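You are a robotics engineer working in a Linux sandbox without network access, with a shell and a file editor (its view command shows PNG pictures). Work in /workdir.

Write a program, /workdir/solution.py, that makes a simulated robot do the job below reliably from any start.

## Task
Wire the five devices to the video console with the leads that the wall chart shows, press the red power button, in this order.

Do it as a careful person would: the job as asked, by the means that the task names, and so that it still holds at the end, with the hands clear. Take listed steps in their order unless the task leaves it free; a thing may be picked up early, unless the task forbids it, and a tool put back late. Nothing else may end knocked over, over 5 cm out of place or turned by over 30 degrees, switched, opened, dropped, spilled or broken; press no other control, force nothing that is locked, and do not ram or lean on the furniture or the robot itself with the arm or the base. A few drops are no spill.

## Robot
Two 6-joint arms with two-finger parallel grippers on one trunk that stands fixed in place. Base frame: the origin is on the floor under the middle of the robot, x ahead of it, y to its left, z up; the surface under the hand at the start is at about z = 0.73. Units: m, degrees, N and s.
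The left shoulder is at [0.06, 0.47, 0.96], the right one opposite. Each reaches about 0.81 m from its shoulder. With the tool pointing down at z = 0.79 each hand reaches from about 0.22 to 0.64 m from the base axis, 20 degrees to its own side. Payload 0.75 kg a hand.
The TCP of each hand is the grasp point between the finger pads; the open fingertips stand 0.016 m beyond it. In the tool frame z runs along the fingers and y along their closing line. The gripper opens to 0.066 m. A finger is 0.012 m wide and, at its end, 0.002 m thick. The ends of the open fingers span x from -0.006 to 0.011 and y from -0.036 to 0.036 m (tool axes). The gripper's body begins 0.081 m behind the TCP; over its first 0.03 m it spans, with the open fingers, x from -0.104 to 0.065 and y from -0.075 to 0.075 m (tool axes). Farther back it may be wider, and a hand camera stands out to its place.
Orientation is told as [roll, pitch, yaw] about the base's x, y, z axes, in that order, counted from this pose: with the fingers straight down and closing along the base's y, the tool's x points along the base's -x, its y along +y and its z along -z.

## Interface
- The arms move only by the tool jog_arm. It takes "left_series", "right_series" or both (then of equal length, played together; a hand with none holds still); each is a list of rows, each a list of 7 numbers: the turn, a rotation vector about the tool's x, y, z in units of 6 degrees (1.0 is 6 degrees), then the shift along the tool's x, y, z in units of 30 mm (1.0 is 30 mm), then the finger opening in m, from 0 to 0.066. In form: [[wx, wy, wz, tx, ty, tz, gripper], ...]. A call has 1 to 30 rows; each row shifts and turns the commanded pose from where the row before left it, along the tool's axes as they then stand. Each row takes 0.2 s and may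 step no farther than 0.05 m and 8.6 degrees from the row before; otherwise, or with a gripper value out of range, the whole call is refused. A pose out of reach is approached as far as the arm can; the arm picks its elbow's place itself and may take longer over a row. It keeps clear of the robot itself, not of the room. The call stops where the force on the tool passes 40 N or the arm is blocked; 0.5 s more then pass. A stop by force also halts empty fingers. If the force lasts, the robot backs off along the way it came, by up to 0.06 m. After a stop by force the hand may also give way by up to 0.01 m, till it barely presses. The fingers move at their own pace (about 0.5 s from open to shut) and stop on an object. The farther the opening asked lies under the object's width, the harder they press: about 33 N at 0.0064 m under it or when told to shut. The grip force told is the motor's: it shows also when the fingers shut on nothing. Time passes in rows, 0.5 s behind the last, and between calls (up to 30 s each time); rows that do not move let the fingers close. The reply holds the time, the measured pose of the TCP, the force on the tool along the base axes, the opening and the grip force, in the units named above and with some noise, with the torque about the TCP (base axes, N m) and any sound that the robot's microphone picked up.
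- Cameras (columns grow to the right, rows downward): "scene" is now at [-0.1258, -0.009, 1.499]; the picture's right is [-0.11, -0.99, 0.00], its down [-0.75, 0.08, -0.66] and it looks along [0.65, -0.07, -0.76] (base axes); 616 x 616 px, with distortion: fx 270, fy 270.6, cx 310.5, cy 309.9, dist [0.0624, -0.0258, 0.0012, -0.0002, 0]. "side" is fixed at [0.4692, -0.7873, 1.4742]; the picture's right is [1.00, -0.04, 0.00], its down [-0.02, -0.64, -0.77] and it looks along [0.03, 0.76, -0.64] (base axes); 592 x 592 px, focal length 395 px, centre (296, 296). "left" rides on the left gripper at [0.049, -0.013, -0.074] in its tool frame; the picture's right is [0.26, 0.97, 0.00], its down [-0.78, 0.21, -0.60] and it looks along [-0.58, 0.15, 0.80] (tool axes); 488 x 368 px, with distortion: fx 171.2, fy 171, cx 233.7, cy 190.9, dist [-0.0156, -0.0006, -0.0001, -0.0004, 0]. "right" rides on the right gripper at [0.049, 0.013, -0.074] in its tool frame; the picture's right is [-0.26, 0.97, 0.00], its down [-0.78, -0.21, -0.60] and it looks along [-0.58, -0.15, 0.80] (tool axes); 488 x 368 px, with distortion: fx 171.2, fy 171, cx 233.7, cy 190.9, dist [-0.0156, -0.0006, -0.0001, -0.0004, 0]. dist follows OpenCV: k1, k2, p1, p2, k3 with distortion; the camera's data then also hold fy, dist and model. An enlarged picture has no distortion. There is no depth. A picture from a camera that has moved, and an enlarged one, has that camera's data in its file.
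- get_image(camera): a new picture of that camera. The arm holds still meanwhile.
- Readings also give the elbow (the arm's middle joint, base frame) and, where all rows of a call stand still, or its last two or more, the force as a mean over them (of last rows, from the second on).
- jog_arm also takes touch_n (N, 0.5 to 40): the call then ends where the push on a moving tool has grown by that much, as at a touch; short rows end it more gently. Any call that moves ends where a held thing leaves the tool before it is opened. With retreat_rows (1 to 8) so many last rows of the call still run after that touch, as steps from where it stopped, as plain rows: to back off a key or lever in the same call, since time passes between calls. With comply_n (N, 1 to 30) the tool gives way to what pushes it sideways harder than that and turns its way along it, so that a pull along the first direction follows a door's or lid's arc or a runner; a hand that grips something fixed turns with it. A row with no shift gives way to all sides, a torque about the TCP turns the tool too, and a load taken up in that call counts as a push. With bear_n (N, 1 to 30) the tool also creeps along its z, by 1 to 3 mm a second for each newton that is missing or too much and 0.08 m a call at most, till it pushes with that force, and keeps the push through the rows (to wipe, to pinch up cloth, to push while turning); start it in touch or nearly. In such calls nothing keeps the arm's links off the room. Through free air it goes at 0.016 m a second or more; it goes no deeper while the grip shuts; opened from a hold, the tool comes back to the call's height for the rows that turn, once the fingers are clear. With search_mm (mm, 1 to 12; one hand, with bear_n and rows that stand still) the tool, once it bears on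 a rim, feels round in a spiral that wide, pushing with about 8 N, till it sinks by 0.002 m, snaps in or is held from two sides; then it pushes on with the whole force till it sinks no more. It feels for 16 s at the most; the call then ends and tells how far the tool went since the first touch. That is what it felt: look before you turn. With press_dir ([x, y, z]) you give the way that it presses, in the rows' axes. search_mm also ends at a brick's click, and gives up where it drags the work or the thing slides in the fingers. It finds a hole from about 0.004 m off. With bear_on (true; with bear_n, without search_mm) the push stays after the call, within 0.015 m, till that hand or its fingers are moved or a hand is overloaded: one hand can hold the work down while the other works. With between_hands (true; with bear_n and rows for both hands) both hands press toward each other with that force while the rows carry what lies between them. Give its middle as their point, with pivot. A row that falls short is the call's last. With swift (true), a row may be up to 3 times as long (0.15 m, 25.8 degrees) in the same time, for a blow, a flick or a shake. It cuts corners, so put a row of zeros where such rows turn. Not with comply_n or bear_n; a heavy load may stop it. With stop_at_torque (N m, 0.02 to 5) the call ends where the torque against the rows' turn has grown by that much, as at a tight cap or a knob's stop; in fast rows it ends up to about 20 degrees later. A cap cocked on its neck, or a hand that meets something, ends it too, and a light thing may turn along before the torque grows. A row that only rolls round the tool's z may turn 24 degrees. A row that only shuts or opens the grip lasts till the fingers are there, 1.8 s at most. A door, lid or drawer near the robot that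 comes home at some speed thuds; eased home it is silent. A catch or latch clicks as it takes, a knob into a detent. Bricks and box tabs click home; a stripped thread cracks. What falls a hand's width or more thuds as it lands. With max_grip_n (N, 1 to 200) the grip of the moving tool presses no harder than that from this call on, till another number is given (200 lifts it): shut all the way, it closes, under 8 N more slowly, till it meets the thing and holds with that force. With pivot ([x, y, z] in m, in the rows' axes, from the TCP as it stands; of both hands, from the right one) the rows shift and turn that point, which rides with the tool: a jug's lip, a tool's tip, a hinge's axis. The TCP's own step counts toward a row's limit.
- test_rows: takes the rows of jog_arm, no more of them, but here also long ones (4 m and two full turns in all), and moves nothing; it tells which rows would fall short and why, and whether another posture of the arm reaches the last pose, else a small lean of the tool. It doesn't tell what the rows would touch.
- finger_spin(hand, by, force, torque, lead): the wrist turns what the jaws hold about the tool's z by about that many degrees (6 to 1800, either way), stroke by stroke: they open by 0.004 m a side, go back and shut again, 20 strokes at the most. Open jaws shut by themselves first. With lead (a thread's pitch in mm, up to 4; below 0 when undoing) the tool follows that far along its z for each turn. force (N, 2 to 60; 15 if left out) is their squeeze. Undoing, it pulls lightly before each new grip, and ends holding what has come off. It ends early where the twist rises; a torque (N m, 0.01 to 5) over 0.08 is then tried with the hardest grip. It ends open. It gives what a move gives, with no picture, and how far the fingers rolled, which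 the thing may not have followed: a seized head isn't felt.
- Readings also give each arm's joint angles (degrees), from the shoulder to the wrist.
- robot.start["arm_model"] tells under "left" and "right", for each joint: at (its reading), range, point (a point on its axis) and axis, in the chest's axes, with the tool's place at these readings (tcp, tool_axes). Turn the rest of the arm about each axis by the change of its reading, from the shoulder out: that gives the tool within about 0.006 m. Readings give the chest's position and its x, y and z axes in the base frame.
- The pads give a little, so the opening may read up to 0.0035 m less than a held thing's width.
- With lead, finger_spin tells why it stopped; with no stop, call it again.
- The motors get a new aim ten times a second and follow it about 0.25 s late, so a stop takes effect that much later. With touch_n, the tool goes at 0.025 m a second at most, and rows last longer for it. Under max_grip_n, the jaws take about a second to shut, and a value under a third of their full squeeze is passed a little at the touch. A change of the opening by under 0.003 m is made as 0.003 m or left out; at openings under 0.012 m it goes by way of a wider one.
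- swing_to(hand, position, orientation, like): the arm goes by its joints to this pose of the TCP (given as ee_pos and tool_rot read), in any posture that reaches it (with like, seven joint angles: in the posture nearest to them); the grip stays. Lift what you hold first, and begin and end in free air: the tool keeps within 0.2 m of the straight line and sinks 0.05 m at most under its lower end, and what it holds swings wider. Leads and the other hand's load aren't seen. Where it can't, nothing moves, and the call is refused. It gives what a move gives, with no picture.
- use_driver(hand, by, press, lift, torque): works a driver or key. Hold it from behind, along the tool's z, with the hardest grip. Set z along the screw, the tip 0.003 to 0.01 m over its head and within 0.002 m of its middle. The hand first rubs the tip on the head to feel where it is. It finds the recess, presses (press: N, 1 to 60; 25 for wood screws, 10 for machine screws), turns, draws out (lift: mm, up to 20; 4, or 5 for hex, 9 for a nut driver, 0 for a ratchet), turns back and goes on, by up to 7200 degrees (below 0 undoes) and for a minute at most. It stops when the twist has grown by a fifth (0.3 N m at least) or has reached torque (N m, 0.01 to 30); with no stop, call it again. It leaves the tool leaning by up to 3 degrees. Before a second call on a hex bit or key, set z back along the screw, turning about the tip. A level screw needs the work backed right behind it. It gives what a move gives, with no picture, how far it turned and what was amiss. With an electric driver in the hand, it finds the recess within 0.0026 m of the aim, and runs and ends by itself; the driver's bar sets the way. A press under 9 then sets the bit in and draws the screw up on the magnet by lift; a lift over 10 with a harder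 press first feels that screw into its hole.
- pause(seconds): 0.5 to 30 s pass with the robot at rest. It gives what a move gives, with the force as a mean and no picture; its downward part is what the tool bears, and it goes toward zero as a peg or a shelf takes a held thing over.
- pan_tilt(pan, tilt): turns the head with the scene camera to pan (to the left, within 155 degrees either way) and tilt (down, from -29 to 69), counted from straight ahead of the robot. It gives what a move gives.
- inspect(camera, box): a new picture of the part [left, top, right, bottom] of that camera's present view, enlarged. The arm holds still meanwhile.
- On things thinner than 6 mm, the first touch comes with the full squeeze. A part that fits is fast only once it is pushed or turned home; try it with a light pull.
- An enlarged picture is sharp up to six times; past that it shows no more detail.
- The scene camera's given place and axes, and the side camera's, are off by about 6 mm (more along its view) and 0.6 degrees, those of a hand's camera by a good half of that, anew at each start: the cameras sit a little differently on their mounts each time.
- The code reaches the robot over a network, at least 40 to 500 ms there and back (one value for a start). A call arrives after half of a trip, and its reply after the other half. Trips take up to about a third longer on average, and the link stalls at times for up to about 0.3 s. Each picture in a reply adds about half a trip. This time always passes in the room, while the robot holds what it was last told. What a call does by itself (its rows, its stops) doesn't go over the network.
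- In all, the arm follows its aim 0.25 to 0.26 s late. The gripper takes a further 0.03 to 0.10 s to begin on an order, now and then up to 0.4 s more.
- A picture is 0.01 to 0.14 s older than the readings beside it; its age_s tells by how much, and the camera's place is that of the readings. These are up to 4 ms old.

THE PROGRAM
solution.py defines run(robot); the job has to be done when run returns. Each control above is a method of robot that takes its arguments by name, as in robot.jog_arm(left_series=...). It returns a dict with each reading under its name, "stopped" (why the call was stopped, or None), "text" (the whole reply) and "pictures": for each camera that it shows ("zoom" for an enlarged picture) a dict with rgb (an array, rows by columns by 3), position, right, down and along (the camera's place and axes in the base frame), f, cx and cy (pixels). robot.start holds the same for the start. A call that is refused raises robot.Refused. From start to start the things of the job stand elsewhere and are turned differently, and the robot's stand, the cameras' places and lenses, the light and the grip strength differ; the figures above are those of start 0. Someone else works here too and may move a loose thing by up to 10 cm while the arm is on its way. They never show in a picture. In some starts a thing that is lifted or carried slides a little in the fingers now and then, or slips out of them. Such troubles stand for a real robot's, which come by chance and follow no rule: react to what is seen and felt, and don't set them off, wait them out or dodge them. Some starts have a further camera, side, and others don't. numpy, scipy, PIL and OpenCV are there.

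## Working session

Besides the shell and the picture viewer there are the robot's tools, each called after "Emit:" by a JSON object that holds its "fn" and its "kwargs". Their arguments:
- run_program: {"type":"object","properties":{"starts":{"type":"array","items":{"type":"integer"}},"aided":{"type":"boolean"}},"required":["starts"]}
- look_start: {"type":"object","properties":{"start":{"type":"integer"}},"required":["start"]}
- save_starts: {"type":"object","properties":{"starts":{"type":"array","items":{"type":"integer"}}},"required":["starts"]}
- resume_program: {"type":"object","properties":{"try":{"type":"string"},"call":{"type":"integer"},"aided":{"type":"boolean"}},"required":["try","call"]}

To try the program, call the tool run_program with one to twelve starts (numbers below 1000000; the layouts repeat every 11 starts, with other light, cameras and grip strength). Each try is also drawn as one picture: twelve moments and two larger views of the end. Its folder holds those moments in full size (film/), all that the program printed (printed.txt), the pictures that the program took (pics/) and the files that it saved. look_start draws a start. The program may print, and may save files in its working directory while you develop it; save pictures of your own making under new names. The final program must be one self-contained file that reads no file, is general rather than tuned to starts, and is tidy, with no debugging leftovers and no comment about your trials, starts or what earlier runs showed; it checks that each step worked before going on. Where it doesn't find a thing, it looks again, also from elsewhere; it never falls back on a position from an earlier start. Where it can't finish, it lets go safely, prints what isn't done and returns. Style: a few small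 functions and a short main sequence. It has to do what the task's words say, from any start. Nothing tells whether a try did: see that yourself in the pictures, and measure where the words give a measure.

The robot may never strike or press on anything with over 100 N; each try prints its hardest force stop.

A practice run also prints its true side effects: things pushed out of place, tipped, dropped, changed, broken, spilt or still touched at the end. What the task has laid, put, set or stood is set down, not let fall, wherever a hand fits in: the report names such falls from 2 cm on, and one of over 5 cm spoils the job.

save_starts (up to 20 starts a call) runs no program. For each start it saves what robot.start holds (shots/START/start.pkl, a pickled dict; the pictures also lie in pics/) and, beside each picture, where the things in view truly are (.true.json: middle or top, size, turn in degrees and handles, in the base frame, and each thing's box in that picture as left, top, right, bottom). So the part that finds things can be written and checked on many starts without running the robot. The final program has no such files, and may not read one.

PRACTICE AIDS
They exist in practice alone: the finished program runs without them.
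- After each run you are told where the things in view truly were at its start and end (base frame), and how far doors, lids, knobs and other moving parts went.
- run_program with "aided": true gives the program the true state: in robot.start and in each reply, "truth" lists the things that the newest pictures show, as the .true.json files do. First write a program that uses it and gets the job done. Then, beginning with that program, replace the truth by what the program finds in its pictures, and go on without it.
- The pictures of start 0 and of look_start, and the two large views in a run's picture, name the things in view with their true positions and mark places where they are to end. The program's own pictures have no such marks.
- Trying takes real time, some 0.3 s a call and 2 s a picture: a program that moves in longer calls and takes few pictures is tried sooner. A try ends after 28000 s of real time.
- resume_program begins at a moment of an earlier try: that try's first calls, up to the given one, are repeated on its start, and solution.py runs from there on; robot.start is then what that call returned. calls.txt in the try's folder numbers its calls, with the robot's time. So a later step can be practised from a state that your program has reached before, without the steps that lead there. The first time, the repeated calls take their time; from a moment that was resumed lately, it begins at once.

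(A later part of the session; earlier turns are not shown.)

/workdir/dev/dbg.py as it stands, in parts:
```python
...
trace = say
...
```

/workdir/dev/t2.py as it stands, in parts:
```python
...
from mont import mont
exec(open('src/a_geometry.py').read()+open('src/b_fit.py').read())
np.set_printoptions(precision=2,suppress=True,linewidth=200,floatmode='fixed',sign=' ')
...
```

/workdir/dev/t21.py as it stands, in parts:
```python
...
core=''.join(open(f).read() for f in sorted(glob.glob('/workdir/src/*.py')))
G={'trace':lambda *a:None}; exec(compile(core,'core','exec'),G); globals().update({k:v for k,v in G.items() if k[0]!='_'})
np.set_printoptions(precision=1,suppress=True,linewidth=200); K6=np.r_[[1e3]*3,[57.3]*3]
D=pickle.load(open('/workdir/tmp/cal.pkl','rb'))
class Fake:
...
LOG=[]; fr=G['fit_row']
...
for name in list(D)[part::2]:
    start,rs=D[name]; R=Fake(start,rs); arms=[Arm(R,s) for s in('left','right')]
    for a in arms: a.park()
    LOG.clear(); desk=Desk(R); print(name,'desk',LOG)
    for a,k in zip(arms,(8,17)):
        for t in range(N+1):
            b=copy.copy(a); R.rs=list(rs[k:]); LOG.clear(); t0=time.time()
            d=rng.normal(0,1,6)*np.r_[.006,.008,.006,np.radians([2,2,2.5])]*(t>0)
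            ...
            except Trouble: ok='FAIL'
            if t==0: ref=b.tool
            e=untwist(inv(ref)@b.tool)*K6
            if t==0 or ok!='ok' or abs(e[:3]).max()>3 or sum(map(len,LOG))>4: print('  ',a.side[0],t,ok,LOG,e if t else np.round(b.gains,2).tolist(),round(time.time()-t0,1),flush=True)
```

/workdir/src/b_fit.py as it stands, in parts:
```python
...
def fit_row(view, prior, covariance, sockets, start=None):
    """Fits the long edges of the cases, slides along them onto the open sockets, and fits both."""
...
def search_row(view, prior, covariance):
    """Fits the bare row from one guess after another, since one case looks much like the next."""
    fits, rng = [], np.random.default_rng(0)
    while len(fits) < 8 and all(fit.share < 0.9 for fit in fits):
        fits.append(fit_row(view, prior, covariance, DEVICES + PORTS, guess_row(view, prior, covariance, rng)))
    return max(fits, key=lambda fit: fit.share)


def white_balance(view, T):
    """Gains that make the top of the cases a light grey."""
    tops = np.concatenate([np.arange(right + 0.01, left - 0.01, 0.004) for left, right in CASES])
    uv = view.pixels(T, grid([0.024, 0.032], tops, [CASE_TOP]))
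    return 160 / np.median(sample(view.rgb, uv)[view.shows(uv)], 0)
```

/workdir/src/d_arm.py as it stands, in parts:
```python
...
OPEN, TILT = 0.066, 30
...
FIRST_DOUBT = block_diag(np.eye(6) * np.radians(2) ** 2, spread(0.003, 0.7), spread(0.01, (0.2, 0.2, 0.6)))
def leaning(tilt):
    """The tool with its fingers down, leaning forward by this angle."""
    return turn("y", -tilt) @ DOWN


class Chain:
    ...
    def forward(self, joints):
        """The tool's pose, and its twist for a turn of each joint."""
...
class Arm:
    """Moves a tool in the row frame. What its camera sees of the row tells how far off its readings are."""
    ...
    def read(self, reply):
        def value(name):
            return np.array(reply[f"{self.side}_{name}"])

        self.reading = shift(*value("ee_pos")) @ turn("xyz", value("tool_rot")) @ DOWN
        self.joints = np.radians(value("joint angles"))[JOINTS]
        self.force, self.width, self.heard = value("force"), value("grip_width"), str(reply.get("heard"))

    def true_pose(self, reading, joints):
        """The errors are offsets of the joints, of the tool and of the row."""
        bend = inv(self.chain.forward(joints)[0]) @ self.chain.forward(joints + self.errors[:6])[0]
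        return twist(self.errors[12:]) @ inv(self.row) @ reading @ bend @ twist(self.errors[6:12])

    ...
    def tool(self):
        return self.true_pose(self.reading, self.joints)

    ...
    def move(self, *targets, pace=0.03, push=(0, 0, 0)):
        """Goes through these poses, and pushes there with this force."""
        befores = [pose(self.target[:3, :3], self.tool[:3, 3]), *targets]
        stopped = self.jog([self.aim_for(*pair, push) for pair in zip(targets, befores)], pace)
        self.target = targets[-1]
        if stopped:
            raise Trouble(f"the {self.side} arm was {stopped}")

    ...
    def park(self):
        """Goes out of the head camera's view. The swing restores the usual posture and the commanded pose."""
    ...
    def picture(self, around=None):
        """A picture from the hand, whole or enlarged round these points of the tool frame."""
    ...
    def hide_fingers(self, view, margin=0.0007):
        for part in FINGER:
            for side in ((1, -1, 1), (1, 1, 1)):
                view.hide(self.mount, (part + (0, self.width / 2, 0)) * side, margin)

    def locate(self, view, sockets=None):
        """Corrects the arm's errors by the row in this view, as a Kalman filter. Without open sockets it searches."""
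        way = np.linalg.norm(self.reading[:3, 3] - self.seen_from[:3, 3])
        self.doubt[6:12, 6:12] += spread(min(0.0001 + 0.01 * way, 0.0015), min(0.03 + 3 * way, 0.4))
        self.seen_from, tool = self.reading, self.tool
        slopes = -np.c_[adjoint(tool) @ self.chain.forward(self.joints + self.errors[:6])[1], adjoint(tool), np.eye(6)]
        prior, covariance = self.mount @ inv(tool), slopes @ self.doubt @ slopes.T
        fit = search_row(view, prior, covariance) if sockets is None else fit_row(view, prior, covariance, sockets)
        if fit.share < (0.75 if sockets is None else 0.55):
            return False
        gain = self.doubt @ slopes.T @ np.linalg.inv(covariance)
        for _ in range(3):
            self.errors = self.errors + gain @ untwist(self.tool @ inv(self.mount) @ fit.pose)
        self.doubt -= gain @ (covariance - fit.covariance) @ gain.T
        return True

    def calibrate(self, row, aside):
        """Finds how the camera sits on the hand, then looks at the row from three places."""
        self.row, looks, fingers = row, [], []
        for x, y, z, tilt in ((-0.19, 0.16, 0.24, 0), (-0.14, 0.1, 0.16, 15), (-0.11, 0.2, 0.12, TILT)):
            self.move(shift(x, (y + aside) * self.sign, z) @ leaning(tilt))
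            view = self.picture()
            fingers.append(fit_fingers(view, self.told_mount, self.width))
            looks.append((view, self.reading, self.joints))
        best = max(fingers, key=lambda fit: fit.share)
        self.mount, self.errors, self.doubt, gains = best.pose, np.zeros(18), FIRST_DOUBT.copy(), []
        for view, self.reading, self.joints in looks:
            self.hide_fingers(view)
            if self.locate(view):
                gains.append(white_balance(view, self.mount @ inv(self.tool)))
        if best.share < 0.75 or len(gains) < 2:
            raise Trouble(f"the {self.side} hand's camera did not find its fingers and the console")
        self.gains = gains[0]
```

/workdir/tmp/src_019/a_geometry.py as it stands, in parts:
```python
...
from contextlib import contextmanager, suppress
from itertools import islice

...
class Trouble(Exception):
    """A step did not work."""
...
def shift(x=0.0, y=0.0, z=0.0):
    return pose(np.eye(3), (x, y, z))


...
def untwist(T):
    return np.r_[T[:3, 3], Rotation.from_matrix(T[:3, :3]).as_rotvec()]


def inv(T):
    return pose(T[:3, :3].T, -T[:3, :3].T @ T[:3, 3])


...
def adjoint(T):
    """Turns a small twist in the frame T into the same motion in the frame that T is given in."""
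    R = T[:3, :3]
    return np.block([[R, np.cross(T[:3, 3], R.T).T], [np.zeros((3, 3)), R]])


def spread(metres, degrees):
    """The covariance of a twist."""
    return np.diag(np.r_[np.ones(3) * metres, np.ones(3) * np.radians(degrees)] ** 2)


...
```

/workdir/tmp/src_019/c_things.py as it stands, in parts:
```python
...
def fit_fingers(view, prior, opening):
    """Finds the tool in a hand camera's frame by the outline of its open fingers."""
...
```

```bash
cd /workdir && python3 - <<'E'
p='dev/t21.py'; s=open(p).read()
s=s.replace('''    start,rs=D[name]; R=Fake(start,rs); arms=[Arm(R,s) for s in('left','right')]
    for a in arms: a.park()
''','''    start,rs=D[name]; rs=[r for r in rs if r[0]!='swing_to']; R=Fake(start,rs[2:]); arms=[Arm(R,s) for s in('left','right')]
''').replace("(8,17)","(6,14)")
s=s.replace("b=copy.copy(a);","b=copy.copy(a); b.aim=b.home; b.move=lambda *x,b=b:b.read(R.jog_arm());")
open(p,'w').write(s)
E
(OMP_NUM_THREADS=1 python3 dev/t21.py 0 3 > tmp/o0.txt 2>&1 &  OMP_NUM_THREADS=1 python3 dev/t21.py 1 3 > tmp/o1.txt 2>&1; wait); cat tmp/o0.txt tmp/o1.txt | cut -c1-220
```

```text
014_start0 desk [[1.0]]
   l 0 ok [[0.98], [0.93], [0.99]] [0.7099999785423279, 0.6800000071525574, 0.6899999976158142] 4.0
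   l 3 ok [[0.98], [0.82, 0.82, 0.82, 0.82, 0.82, 0.82, 0.82, 0.82], [0.99]] [-0.9  1.4  1.6  0.4  0.1  0.2] 9.7
   r 0 ok [[0.98], [0.86, 0.86, 0.86, 0.86, 0.86, 0.86, 0.86, 0.86], [0.95]] [0.6800000071525574, 0.6800000071525574, 0.75] 8.6
   r 2 ok [[0.94], [0.95], [0.93]] [ 2.8  3.5 -4.9  1.3 -0.3  0.5] 4.4
014_start7 desk [[1.0]]
   l 0 ok [[1.0], [0.92], [0.98]] [0.8500000238418579, 0.8399999737739563, 0.8700000047683716] 4.4
   l 1 ok [[1.0], [0.84, 0.84, 0.84, 0.84, 0.84, 0.84, 0.84, 0.84], [0.98]] [-0.5  1.2  1.1  0.4  0.1  0.1] 9.1
   r 0 ok [[0.98], [0.91], [0.94]] [0.7900000214576721, 0.800000011920929, 0.8600000143051147] 4.7
   r 1 ok [[0.99], [0.84, 0.84, 0.84, 0.84, 0.84, 0.84, 0.84, 0.84], [0.98]] [-2.1 -0.9  3.2 -0.7  0.4 -0.2] 9.3
   r 2 ok [[0.92], [0.92], [0.91]] [ 1.7  0.9 -3.6  0.7 -0.2  0.2] 4.7
015_start12 desk [[1.0]]
   l 0 ok [[1.0], [0.95], [0.95]] [0.7799999713897705, 0.7900000214576721, 0.8199999928474426] 5.0
   r 0 ok [[0.94], [0.9, 0.9, 0.9, 0.9, 0.9, 0.9, 0.9, 0.9], [0.98]] [0.9200000166893005, 0.9100000262260437, 0.9100000262260437] 9.1
   r 1 ok [[0.94], [0.8, 0.8, 0.8, 0.8, 0.8, 0.8, 0.8, 0.8], [0.98]] [-0.5 -0.9  0.9 -0.3  0.  -0.1] 9.1
   r 2 ok [[0.93], [0.84, 0.84, 0.84, 0.84, 0.84, 0.84, 0.84, 0.84], [0.95]] [ 1.5  0.1 -2.7  0.4 -0.1  0.1] 9.5
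015_start15 desk [[1.0]]
   l 0 ok [[0.98], [0.97], [0.98]] [0.8500000238418579, 0.8600000143051147, 0.8799999952316284] 4.6
   l 2 ok [[0.98], [0.85, 0.86, 0.86, 0.86, 0.86, 0.85, 0.86, 0.85], [0.93]] [ 2.1 -2.1 -5.3 -1.2  0.  -0.5] 9.5
   r 0 ok [[0.99], [0.89, 0.89, 0.89, 0.89, 0.89, 0.89, 0.89, 0.89], [0.96]] [0.9900000095367432, 0.9800000190734863, 0.9800000190734863] 9.9
   r 1 ok [[0.98], [0.88, 0.88, 0.88, 0.88, 0.88, 0.88, 0.88, 0.88], [0.97]] [-0.2 -0.1 -0.3  0.   0.1 -0. ] 8.5
   r 2 ok [[0.99], [0.89, 0.89, 0.89, 0.89, 0.89, 0.89, 0.89, 0.89], [0.96]] [ 0.4  0.2  0.   0.1 -0.1  0. ] 9.8
   r 3 ok [[0.98], [0.81, 0.81, 0.81, 0.81, 0.81, 0.81, 0.81, 0.81], [0.97]] [-0.5 -0.7  0.3 -0.2  0.1 -0.1] 9.4
015_start17 desk [[1.0]]
   l 0 ok [[0.99], [0.94], [0.97]] [0.7400000095367432, 0.7300000190734863, 0.7799999713897705] 4.6
   l 1 ok [[0.99], [0.89, 0.89, 0.89, 0.89, 0.89, 0.89, 0.89, 0.89], [0.97]] [-0.7  0.8  0.1  0.2  0.2  0.1] 9.2
   r 0 ok [[0.95], [0.96], [0.99]] [0.7300000190734863, 0.7300000190734863, 0.7400000095367432] 4.5
   r 3 ok [[0.94], [0.79, 0.79, 0.79, 0.79, 0.79, 0.79, 0.79, 0.79], [0.99]] [-0.9 -0.7  1.3 -0.3  0.1 -0.1] 10.0
015_start21 desk [[1.0]]
   l 0 ok [[0.93], [0.93], [0.98]] [0.8600000143051147, 0.8899999856948853, 0.9200000166893005] 4.6
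   r 0 ok [[0.99], [0.92], [0.96]] [0.8700000047683716, 0.8999999761581421, 0.9300000071525574] 4.6
   r 1 ok [[1.0], [0.89, 0.89, 0.89, 0.89, 0.89, 0.89, 0.89, 0.89], [0.98]] [-1.2 -1.   2.2 -0.5  0.1 -0.2] 9.4
   r 2 ok [[0.97], [0.9, 0.9, 0.9, 0.9, 0.9, 0.9, 0.9, 0.9], [0.93]] [ 0.9 -0.5 -3.1  0.4  0.1  0.1] 8.8
   r 3 ok [[0.99], [0.89, 0.89, 0.89, 0.89, 0.89, 0.89, 0.89, 0.89], [0.98]] [-1.8 -1.   1.9 -0.5  0.4 -0.2] 7.0
016_start26 desk [[1.0]]
   l 0 ok [[0.98], [0.97], [0.99]] [0.8899999856948853, 0.8799999952316284, 0.8999999761581421] 3.2
   l 2 FAIL [[0.91], [0.7, 0.7, 0.7, 0.7, 0.7, 0.7, 0.7, 0.7], [0.68, 0.67, 0.69, 0.68, 0.68, 0.66, 0.68, 0.68]] [ -4.2  46.7 -14.   -9.5  -2.3  -2.3] 10.4
   r 0 ok [[1.0], [0.91], [0.97]] [0.9399999976158142, 0.949999988079071, 0.9700000286102295] 3.6
019_start18 desk [[1.0]]
   l 0 ok [[1.0], [1.0], [0.97]] [0.6299999952316284, 0.6299999952316284, 0.6299999952316284] 3.2
   l 1 ok [[1.0], [0.99], [0.91]] [ 1.6 -1.6 -4.9 -1.1  0.2 -0.4] 3.1
   l 2 ok [[0.26, 0.33, 0.32, 0.51, 0.19, 0.32, 0.19, 0.32], [1.0], [0.97]] [ 0.6  0.1  0.9  0.1 -0.4  0. ] 10.3
   r 0 ok [[0.98], [0.92], [0.95]] [0.6899999976158142, 0.75, 0.7900000214576721] 4.7
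   r 3 ok [[0.98], [0.89, 0.89, 0.89, 0.89, 0.89, 0.89, 0.89, 0.89], [0.96]] [-1.2 -0.1  1.9 -0.3  0.1 -0.2] 8.2
019_start37 desk [[1.0]]
   l 0 ok [[1.0], [0.98], [0.97]] [0.6499999761581421, 0.6499999761581421, 0.6800000071525574] 4.1
   l 2 ok [[1.0], [0.89, 0.89, 0.89, 0.89, 0.89, 0.89, 0.89, 0.89], [0.98]] [-1.3  1.3  1.7  0.6  0.2  0.3] 9.5
   l 3 ok [[0.97], [0.89, 0.89, 0.89, 0.89, 0.89, 0.89, 0.89, 0.89], [0.98]] [-1.6  1.2  1.7  0.6  0.3  0.3] 8.5
   r 0 ok [[0.93], [0.84, 0.84, 0.84, 0.84, 0.84, 0.84, 0.84, 0.84], [0.92]] [0.800000011920929, 0.8399999737739563, 0.9200000166893005] 9.0
   r 1 ok [[0.92], [0.84, 0.84, 0.84, 0.84, 0.84, 0.84, 0.84, 0.84], [0.91]] [ 0.6 -0.1 -1.5  0.2  0.   0.1] 9.0
   r 2 ok [[0.94], [0.85, 0.85, 0.85, 0.85, 0.85, 0.85, 0.85, 0.85], [0.92]] [-0.1 -0.7  0.2 -0.2  0.  -0.1] 9.6
   r 3 ok [[0.95], [0.85, 0.85, 0.85, 0.85, 0.85, 0.85, 0.85, 0.85], [0.93]] [-0.8 -0.9  1.4 -0.4  0.1 -0.2] 8.9
014_start2 desk [[0.99]]
   l 0 ok [[0.96], [0.84, 0.84, 0.84, 0.84, 0.84, 0.84, 0.84, 0.84], [0.92]] [0.6299999952316284, 0.6299999952316284, 0.6399999856948853] 8.5
   l 1 ok [[0.97], [0.84, 0.84, 0.84, 0.84, 0.84, 0.84, 0.84, 0.84], [0.93]] [-0.6  0.1  1.2  0.2  0.   0.1] 8.2
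   l 2 ok [[0.96], [0.84, 0.84, 0.84, 0.84, 0.84, 0.84, 0.84, 0.84], [0.92]] [-0.3 -0.   0.8  0.1 -0.   0. ] 9.0
   l 3 ok [[0.92], [0.93], [0.98]] [-1.6 -0.2  3.4  0.5  0.1  0.2] 4.7
   r 0 ok [[0.87, 0.87, 0.87, 0.87, 0.87, 0.87, 0.87, 0.87], [0.82, 0.82, 0.82, 0.82, 0.82, 0.82, 0.82, 0.82], [0.84, 0.84, 0.84, 0.84, 0.84, 0.84, 0.84, 0.84]] [0.7200000286102295, 0.7200000286102295, 0.7300000190734863
   r 1 ok [[0.89, 0.89, 0.89, 0.89, 0.89, 0.89, 0.89, 0.89], [0.86, 0.86, 0.86, 0.86, 0.86, 0.86, 0.86, 0.86], [0.89, 0.89, 0.89, 0.89, 0.89, 0.89, 0.89, 0.89]] [ 1.6  6.7 -5.3  2.2  0.1  0.8] 19.2
   r 2 ok [[0.86, 0.86, 0.86, 0.86, 0.86, 0.86, 0.86, 0.86], [0.72, 0.72, 0.72, 0.72, 0.72, 0.72, 0.72, 0.72], [0.8, 0.8, 0.8, 0.8, 0.8, 0.8, 0.8, 0.8]] [-0.3 -2.  -0.9 -0.4  0.2 -0.1] 20.4
   r 3 ok [[0.86, 0.86, 0.87, 0.87, 0.87, 0.87, 0.87, 0.86], [0.82, 0.82, 0.82, 0.82, 0.82, 0.82, 0.82, 0.82], [0.84, 0.84, 0.84, 0.84, 0.84, 0.84, 0.84, 0.84]] [-0.2 -0.   0.2 -0.   0.1 -0. ] 18.1
014_start8 desk [[1.0]]
   l 0 ok [[0.96], [0.95], [0.96]] [0.800000011920929, 0.8399999737739563, 0.8999999761581421] 3.8
   l 2 ok [[0.88, 0.88, 0.88, 0.88, 0.88, 0.88, 0.88, 0.88], [0.95], [0.94]] [ 0.5 -0.1 -2.  -0.3  0.2 -0.1] 11.5
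   r 0 ok [[0.94], [0.97], [0.98]] [1.059999942779541, 1.0700000524520874, 1.1100000143051147] 4.8
015_start14 desk [[1.0]]
   l 0 ok [[0.97], [0.98], [0.98]] [0.8500000238418579, 0.8700000047683716, 0.8899999856948853] 6.2
   l 3 ok [[0.97], [0.88, 0.88, 0.88, 0.88, 0.88, 0.88, 0.88, 0.88], [0.98]] [-0.9  0.8  1.   0.3  0.2  0.2] 8.5
   r 0 ok [[0.9], [0.96], [0.98]] [1.0, 0.9800000190734863, 0.9800000190734863] 4.7
   r 1 ok [[0.89, 0.89, 0.89, 0.89, 0.89, 0.89, 0.89, 0.89], [0.94], [0.98]] [ 0.2  0.1  0.1  0.  -0.1  0. ] 11.1
   r 2 ok [[0.89, 0.89, 0.89, 0.89, 0.89, 0.89, 0.89, 0.89], [0.93], [0.98]] [-0.4 -0.4  0.6 -0.2  0.  -0.1] 11.3
015_start16 desk [[0.99]]
   l 0 ok [[0.98], [0.97], [0.97]] [0.9900000095367432, 0.9800000190734863, 0.9599999785423279] 4.7
   r 0 ok [[0.92], [0.95], [0.96]] [0.8700000047683716, 0.8799999952316284, 0.8600000143051147] 4.7
   r 2 ok [[0.9, 0.9, 0.9, 0.9, 0.9, 0.9, 0.9, 0.9], [0.95], [0.89, 0.89, 0.89, 0.89, 0.89, 0.89, 0.89, 0.89]] [ 0.3 -2.5 -4.8  0.3  0.5  0.1] 17.7
015_start20 desk [[1.0]]
   l 0 ok [[0.99], [0.96], [1.0]] [1.0, 0.9800000190734863, 0.9599999785423279] 4.7
   l 1 ok [[0.98], [0.88, 0.88, 0.88, 0.88, 0.88, 0.88, 0.88, 0.88], [0.99]] [-1.1  1.4  2.5  0.6  0.1  0.2] 9.5
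   r 0 ok [[0.83, 0.83, 0.83, 0.83, 0.83, 0.83, 0.83, 0.83], [0.96], [0.98]] [0.9599999785423279, 0.949999988079071, 0.9100000262260437] 11.2
   r 1 ok [[0.83, 0.83, 0.83, 0.83, 0.83, 0.83, 0.83, 0.83], [0.96], [0.98]] [ 0.1  0.3  0.1  0.  -0.1  0. ] 10.1
   r 2 FAIL [[0.75, 0.75, 0.75, 0.75, 0.75, 0.75, 0.75, 0.75], [0.72, 0.72, 0.72, 0.72, 0.72, 0.72, 0.72, 0.72], [0.74, 0.74, 0.75, 0.75, 0.74, 0.74, 0.74, 0.74]] [-11.4 -22.8   1.7  -2.6   0.9   0.3] 17.5
   r 3 ok [[0.83, 0.83, 0.83, 0.83, 0.83, 0.83, 0.83, 0.83], [0.96], [0.98]] [-0.7 -0.2 -0.  -0.1  0.2 -0. ] 8.0
016_start23 desk [[1.0]]
   l 0 ok [[1.0], [1.0], [0.99]] [0.9399999976158142, 0.8600000143051147, 0.8299999833106995] 4.3
   r 0 ok [[0.99], [0.94], [0.95]] [0.949999988079071, 0.949999988079071, 0.9599999785423279] 3.6
   r 1 ok [[0.95], [0.93], [0.89, 0.89, 0.89, 0.89, 0.89, 0.89, 0.89, 0.89]] [ 0.8 -1.6 -4.5  0.3  0.4  0.1] 8.7
019_start11 desk [[1.0]]
   l 0 ok [[1.0], [0.98], [0.93]] [0.8199999928474426, 0.8399999737739563, 0.8799999952316284] 4.8
   r 0 ok [[0.97], [0.98], [0.92]] [0.7300000190734863, 0.7300000190734863, 0.7400000095367432] 4.8
019_start34 desk [[1.0]]
   l 0 ok [[0.63, 0.63, 1.0], [0.97], [0.97]] [0.9700000286102295, 0.949999988079071, 0.9599999785423279] 6.4
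   l 1 ok [[0.66, 0.66, 0.67, 0.66, 0.66, 0.46, 0.66, 0.45], [0.97], [0.97]] [ 0.4 -0.3  0.1 -0.1 -0.2 -0. ] 11.6
   l 2 ok [[1.0], [0.87, 0.87, 0.87, 0.87, 0.87, 0.87, 0.87, 0.87], [0.98]] [ 0.4 -0.6 -1.6 -0.3  0.1 -0.1] 8.4
   l 3 ok [[0.44, 0.42, 0.42, 0.42, 1.0], [0.87, 0.87, 0.87, 0.87, 0.87, 0.87, 0.87, 0.87], [0.98]] [ 0.5 -0.5 -1.1 -0.2 -0.  -0.1] 12.2
   r 0 ok [[1.0], [0.94], [0.97]] [0.9700000286102295, 0.9900000095367432, 1.0099999904632568] 4.4
   r 3 ok [[0.97], [0.94], [0.91]] [ 2.6  1.2 -4.3  0.9 -0.2  0.4] 3.6
```

```bash
cd /workdir && sed -i 's/for view, self.reading, self.joints in looks:/for view, self.reading, self.joints in looks[::-1]:/' src/d_arm.py && sed -i 's/while len(fits) < 8 and all(fit.share < 0.9 for fit in fits)/while len(fits) < 8 and all(fit.share < 0.8 for fit in fits)/' src/b_fit.py && python3 - <<'E'
p='dev/t21.py'; s=open(p).read()
s=s.replace("if t==0: ref=b.tool","b.reading,b.joints=KEEP[-1]\n            if t==0: ref=b.tool")
s=s.replace("b.move=lambda *x,b=b:b.read(R.jog_arm());","KEEP=[]; b.move=lambda *x,b=b:(b.read(R.jog_arm()),KEEP.append((b.reading,b.joints)));")
s=s.replace("np.round(b.gains,2).tolist()","(b.tool[:3,3]*1e3)").replace("if t==0 or ok!='ok' or abs(e[:3]).max()>3 or sum(map(len,LOG))>4","if t==0 or ok!='ok' or abs(e[:3]).max()>6 or sum(map(len,LOG))>3")
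open(p,'w').write(s)
E
(OMP_NUM_THREADS=1 python3 dev/t21.py 0 3 > tmp/o0.txt 2>&1 &  OMP_NUM_THREADS=1 python3 dev/t21.py 1 3 > tmp/o1.txt 2>&1; wait); cat tmp/o0.txt tmp/o1.txt | cut -c1-200
```

```text
014_start0 desk [[1.0]]
   l 0 ok [[0.99], [0.93], [1.0]] [-125.7  193.2  135. ] 3.3
   r 0 ok [[0.98], [0.83], [0.99]] [-113.1 -204.9  133.8] 4.7
   r 3 ok [[0.63, 0.64, 0.64, 0.63, 0.63, 0.64, 0.64, 0.63], [0.96], [0.98]] [ 4.9  2.4 -4.2  2.  -2.   0.6] 10.8
014_start7 desk [[1.0]]
   l 0 ok [[0.98], [0.92], [1.0]] [-95.6 200.7 133.2] 4.3
   l 3 ok [[0.61, 0.61, 0.61, 0.61, 0.61, 0.61, 0.61, 0.61], [0.92], [0.97]] [-5.4  2.  -7.1 -1.1  0.2 -0.2] 11.7
   r 0 ok [[0.98], [0.89], [0.98]] [ -97.4 -202.   134.3] 4.7
   r 3 ok [[0.64, 0.64, 0.64, 0.64, 0.64, 0.64, 0.64, 0.64], [0.9], [0.97]] [ 3.  -0.8 -2.2  0.  -0.7 -0.1] 11.2
015_start12 desk [[1.0]]
   l 0 ok [[0.95], [0.95], [1.0]] [-117.4  199.   126.9] 4.6
   r 0 ok [[0.97], [0.9], [0.92]] [-128.4 -194.7  132.7] 4.6
015_start15 desk [[1.0]]
   l 0 ok [[0.98], [0.97], [0.98]] [-117.7  215.5  121.2] 4.6
   r 0 ok [[0.96], [0.91], [0.99]] [-110.8 -198.4  117.9] 3.5
   r 1 ok [[0.96], [0.79, 0.79, 0.79, 0.79, 0.79, 0.79, 0.79, 0.79], [0.89]] [-2.9 -0.  -0.1  0.   1.5 -0.4] 7.2
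   r 3 ok [[0.92], [0.76, 0.75, 0.75, 0.75, 0.75, 0.75, 0.75, 0.75], [0.86]] [-6.1 -0.6  3.5 -1.   2.2 -0.3] 9.0
015_start17 desk [[1.0]]
   l 0 ok [[0.97], [0.95], [0.99]] [-117.1  209.8  119.5] 3.1
   r 0 ok [[0.98], [0.96], [0.92]] [-126.1 -194.9  123.6] 4.2
   r 3 ok [[0.96], [0.85], [0.88]] [-7.7  0.6  5.3 -0.9  2.5 -0.3] 4.2
015_start21 desk [[1.0]]
   l 0 ok [[0.99], [0.93], [0.93]] [-103.   197.1  121.2] 4.5
   r 0 ok [[0.98], [0.92], [0.99]] [-102.3 -210.3  122.7] 4.2
016_start26 desk [[1.0]]
   l 0 ok [[0.98], [0.97], [0.98]] [-109.9  213.5  120.4] 4.6
   r 0 ok [[0.97], [0.91], [1.0]] [-103.6 -208.4  117.9] 4.3
019_start18 desk [[1.0]]
   l 0 ok [[0.97], [1.0], [1.0]] [-96.7 205.2 111.6] 4.8
   l 2 ok [[0.56, 0.55, 0.57, 0.54, 0.58, 0.56, 0.57, 0.56], [1.0], [1.0]] [11.3 -1.4 -2.8  1.1  0.9  1. ] 11.4
   l 3 ok [[0.53, 0.54, 0.52, 0.53, 0.54, 0.55, 0.55, 0.54], [1.0], [1.0]] [-0.8  1.5 -1.6  0.7  0.2  0.1] 11.4
   r 0 ok [[0.95], [0.93], [0.98]] [-108.4 -210.   111.1] 4.9
019_start37 desk [[1.0]]
   l 0 ok [[0.73, 0.73, 0.73, 0.73, 0.73, 0.73, 0.73, 0.73], [0.97], [1.0]] [-102.9  208.4  111.6] 10.5
   r 0 ok [[0.92], [0.84], [0.93]] [ -99.5 -211.7  110.5] 3.6
   r 2 ok [[0.77, 0.77, 0.77, 0.77, 0.77, 0.77, 0.77, 0.77], [0.85], [0.93]] [-0.6 -3.8  0.3 -0.6 -0.   0. ] 9.8
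   r 3 ok [[0.79, 0.79, 0.79, 0.79, 0.79, 0.79, 0.79, 0.79], [0.84], [0.93]] [-0.9 -3.2  0.7 -0.8 -0.1  0.2] 8.7
014_start2 desk [[0.99]]
   l 0 ok [[0.98], [0.81], [0.98]] [-107.   191.6  133.9] 4.6
   r 0 ok [[0.98], [0.86], [0.88]] [-106.9 -194.8  137. ] 4.8
   r 1 ok [[0.95], [0.92], [0.88]] [ 7.7  0.3 -6.9  1.6 -1.3 -0.1] 4.5
014_start8 desk [[1.0]]
   l 0 ok [[0.95], [0.95], [0.96]] [-126.6  195.1  117. ] 3.8
   r 0 ok [[0.98], [0.97], [0.95]] [-113.3 -205.1  115.4] 4.5
015_start14 desk [[1.0]]
   l 0 ok [[0.98], [0.98], [0.97]] [-112.7  213.4  116.5] 4.7
   r 0 ok [[0.97], [0.95], [0.98]] [-116.6 -193.8  118. ] 4.7
015_start16 desk [[0.99]]
   l 0 ok [[0.97], [0.96], [0.98]] [-111.6  176.6  122.1] 4.5
   r 0 ok [[0.95], [0.95], [0.92]] [ -96.2 -213.1  117.7] 4.7
015_start20 desk [[1.0]]
   l 0 ok [[0.71, 0.71, 0.71, 0.71, 0.71, 0.71, 0.71, 0.71], [0.96], [0.97]] [-107.7  202.1  131.5] 7.9
   l 1 ok [[0.63, 0.62, 0.63, 0.62, 0.63, 0.64, 0.62, 0.64], [0.96], [0.93]] [ 5.7 -2.   6.9  0.7 -0.3  0.2] 10.1
   l 2 ok [[0.62, 0.62, 0.62, 0.62, 0.62, 0.62, 0.63, 0.67], [0.96], [0.99]] [ 7.7 -2.7  3.1  0.3  0.3  0.3] 11.5
   l 3 ok [[0.72, 0.72, 0.72, 0.72, 0.72, 0.72, 0.72, 0.72], [0.95], [1.0]] [ 1.8  0.5 -3.4 -0.4  0.3  0.3] 11.4
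   r 0 ok [[0.97], [0.95], [0.86]] [-110.1 -205.2  133.3] 4.8
016_start23 desk [[1.0]]
   l 0 ok [[0.98], [1.0], [1.0]] [-116.4  204.4  120.3] 4.8
   r 0 ok [[0.96], [0.93], [0.99]] [-122.5 -193.3  123.4] 3.1
019_start11 desk [[1.0]]
   l 0 ok [[0.93], [0.98], [1.0]] [-109.7  200.8  106.8] 5.0
   r 0 ok [[0.92], [0.96], [0.98]] [-110.8 -206.6  102.2] 4.8
019_start34 desk [[1.0]]
   l 0 ok [[0.97], [0.97], [1.0]] [-109.4  212.1  118.8] 3.8
   l 3 ok [[0.61, 0.61, 0.61, 0.61, 0.62, 0.61, 0.61, 0.61], [0.87], [1.0]] [-2.3 -2.7 -2.9 -1.4 -0.2 -0.5] 9.0
   r 0 ok [[0.96], [0.95], [0.99]] [-114.  -188.7  117.5] 3.6
```

```bash
cd /workdir && python3 - <<'E'
p='src/d_arm.py'; s=open(p).read()
a=s.index("    def locate(self"); 
s=s[:a]+'''    def locate(self, view, sockets=None):
        """Corrects the arm's errors by the row in this view, as a Kalman filter. Tells how well the row fitted.

        Unless it is told which sockets are open, it searches for the bare row.
        """
        way = np.linalg.norm(self.reading[:3, 3] - self.seen_from[:3, 3])
        self.doubt[6:12, 6:12] += spread(min(0.0001 + 0.01 * way, 0.0015), min(0.03 + 3 * way, 0.4))
        self.seen_from, tool = self.reading, self.tool
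        slopes = -np.c_[adjoint(tool) @ self.chain.forward(self.joints + self.errors[:6])[1], adjoint(tool), np.eye(6)]
        prior, covariance = self.mount @ inv(tool), slopes @ self.doubt @ slopes.T
        fit = search_row(view, prior, covariance) if sockets is None else fit_row(view, prior, covariance, sockets)
        if fit.share > 0.55:
            gain = self.doubt @ slopes.T @ np.linalg.inv(covariance)
            for _ in range(3):
                self.errors = self.errors + gain @ untwist(self.tool @ inv(self.mount) @ fit.pose)
            self.doubt -= gain @ (covariance - fit.covariance) @ gain.T
        return fit.share

    def locate_afresh(self, looks):
        """How well these looks agree, and the errors and the doubt that they lead to."""
        self.errors, self.doubt, self.seen_from, shares = np.zeros(18), FIRST_DOUBT.copy(), self.home, []
        for view, self.reading, self.joints in looks:
            shares.append(self.locate(view))
        return np.mean(shares), self.errors, self.doubt

    def calibrate(self, row, aside):
        """Looks at the row from three places. The first look may mislead the others, so it tries other orders too."""
        self.row, looks, outcomes = row, [], []
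        for x, y, z, tilt in ((-0.19, 0.16, 0.24, 0), (-0.14, 0.1, 0.16, 15), (-0.11, 0.2, 0.12, TILT)):
            self.move(shift(x, (y + aside) * self.sign, z) @ leaning(tilt))
            looks.append((self.picture(), self.reading, self.joints))
        fingers = max((fit_fingers(view, self.told_mount, self.width) for view, *_ in looks), key=lambda fit: fit.share)
        self.mount = fingers.pose
        for view, *_ in looks:
            self.hide_fingers(view)
        for order in permutations(looks):
            if all(share < 0.94 for share, *_ in outcomes):
                outcomes.append(self.locate_afresh(order))
        share, self.errors, self.doubt = max(outcomes, key=lambda outcome: outcome[0])
        view, self.reading, self.joints = looks[-1]
        trace('calibration', [round(float(o[0]), 2) for o in outcomes], fingers.share)
        if min(fingers.share, share) < 0.75:
            self.errors = np.zeros(18)
            raise Trouble(f"the {self.side} hand's camera did not find its fingers and the console")
        self.gains = white_balance(looks[0][0], self.mount @ inv(self.true_pose(*looks[0][1:])))

'''
s=s.replace("        view, self.reading, self.joints = looks[-1]\n","        _, self.reading, self.joints = looks[-1]\n")
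open(p,'w').write(s)
p='src/a_geometry.py'; s=open(p).read(); s=s.replace("from itertools import islice","from itertools import islice, permutations"); open(p,'w').write(s)
p='src/b_fit.py'; s=open(p).read(); s=s.replace("while len(fits) < 8 and","while len(fits) < 3 and"); open(p,'w').write(s)
p='dev/t21.py'; s=open(p).read()
s=s.replace("G={'trace':lambda *a:None}","TR=[]; G={'trace':lambda *a:TR.append(a)}").replace("ok,LOG,e if","ok,TR[-1][1],e if").replace("or sum(map(len,LOG))>3","or max(TR[-1][1])<.88")
open(p,'w').write(s)
E
sed -n '/def locate/,/^Arm.locate/p' dev/dbg.py
(OMP_NUM_THREADS=1 timeout 560 python3 dev/t21.py 0 2 > tmp/o0.txt 2>&1 &  OMP_NUM_THREADS=1 timeout 560 python3 dev/t21.py 1 2 > tmp/o1.txt 2>&1; wait); cat tmp/o0.txt tmp/o1.txt | cut -c1-200
```

```text
def locate(self, view, sockets=None):
    before = self.tool; ok = _locate(self, view, sockets); f = FITS[-1][4] if sockets is not None else LAST
    say('  locate', self.side[0], ok, (self.tool[:3, 3] * 1e3).round().astype(int), 'moved', (self.tool[:3, 3] - before[:3, 3]) * 1e3, tw(self.tool @ inv(before))[3:], 'share', round(f.share, 2))
    return ok
Arm.locate = locate
014_start0 desk [[1.0]]
   l 0 ok [0.97] [-126.2  193.3  134.5] 5.3
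   r 0 ok [0.93, 0.95] [-116.8 -204.9  133. ] 7.3
014_start7 desk [[1.0]]
   l 0 ok [0.96] [-95.6 200.3 133.2] 4.8
   r 0 ok [0.95] [ -99.7 -201.5  134. ] 4.6
015_start12 desk [[1.0]]
   l 0 ok [0.97] [-117.2  199.3  126.7] 4.7
   r 0 ok [0.94, 0.94, 0.94, 0.93, 0.93, 0.93] [-128.4 -194.7  132.1] 15.6
015_start15 desk [[1.0]]
   l 0 ok [0.97] [-117.8  215.3  120.7] 4.4
   r 0 ok [0.95] [-109.9 -198.7  118.1] 4.7
015_start17 desk [[1.0]]
   l 0 ok [0.97] [-116.9  209.7  119.4] 4.5
   r 0 ok [0.97] [-126.1 -194.7  122.9] 4.3
015_start21 desk [[1.0]]
   l 0 ok [0.95] [-102.7  196.9  120.9] 4.3
   r 0 ok [0.96] [-103.9 -209.4  123.2] 4.7
016_start26 desk [[1.0]]
   l 0 ok [0.98] [-109.9  213.5  120.2] 4.7
   r 0 ok [0.96] [-103.1 -208.2  117.8] 4.6
019_start18 desk [[1.0]]
   l 0 ok [0.99] [-97.  204.8 111.7] 4.5
   r 0 ok [0.95] [-108.1 -210.2  110.3] 4.6
019_start37 desk [[1.0]]
   l 0 ok [0.98] [-102.3  209.2  109.4] 4.3
   l 2 ok [0.78, 0.81, 0.85, 0.85, 0.92, 0.9] [-1.1 -0.9 -8.8 -0.8 -0.6  0.2] 23.1
   r 0 ok [0.9, 0.9, 0.9, 0.9, 0.89, 0.9] [ -99.6 -211.8  109.9] 14.9
014_start2 desk [[0.99]]
   l 0 ok [0.9, 0.94, 0.9, 0.9, 0.96] [-109.4  191.1  133.2] 13.3
   r 0 ok [0.84, 0.84, 0.89, 0.9, 0.91, 0.91] [-107.4 -194.6  136.5] 14.0
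   r 2 ok [0.88, 0.9, 0.86, 0.87, 0.91, 0.92] [ 7.   0.  -7.   1.8 -1.5 -0. ] 15.5
014_start8 desk [[1.0]]
   l 0 ok [0.96] [-126.8  195.   116.6] 4.3
   r 0 ok [0.96] [-113.  -204.9  115.3] 4.4
015_start14 desk [[1.0]]
   l 0 ok [0.98] [-112.8  213.3  116.5] 4.5
   r 0 ok [0.94] [-116.2 -194.6  117.9] 4.4
015_start16 desk [[0.99]]
   l 0 ok [0.97] [-113.2  177.2  120.7] 4.2
   r 0 ok [0.94] [ -96.5 -213.   117.2] 4.6
015_start20 desk [[1.0]]
   l 0 ok [0.98] [-108.1  203.7  130.7] 3.9
   r 0 ok [0.92, 0.92, 0.93, 0.93, 0.93, 0.93] [-110.8 -204.8  133. ] 15.4
016_start23 desk [[1.0]]
   l 0 ok [1.0] [-116.1  204.7  120.3] 3.9
   r 0 ok [0.96] [-122.9 -193.   123.2] 4.9
019_start11 desk [[1.0]]
   l 0 ok [0.97] [-109.8  200.9  106.5] 4.4
   r 0 ok [0.96] [-110.5 -206.9  102.1] 4.6
019_start34 desk [[1.0]]
   l 0 ok [0.57, 0.6, 0.98] [-109.1  212.3  118.7] 16.9
   r 0 ok [0.97] [-113.  -188.9  117. ] 4.4
```

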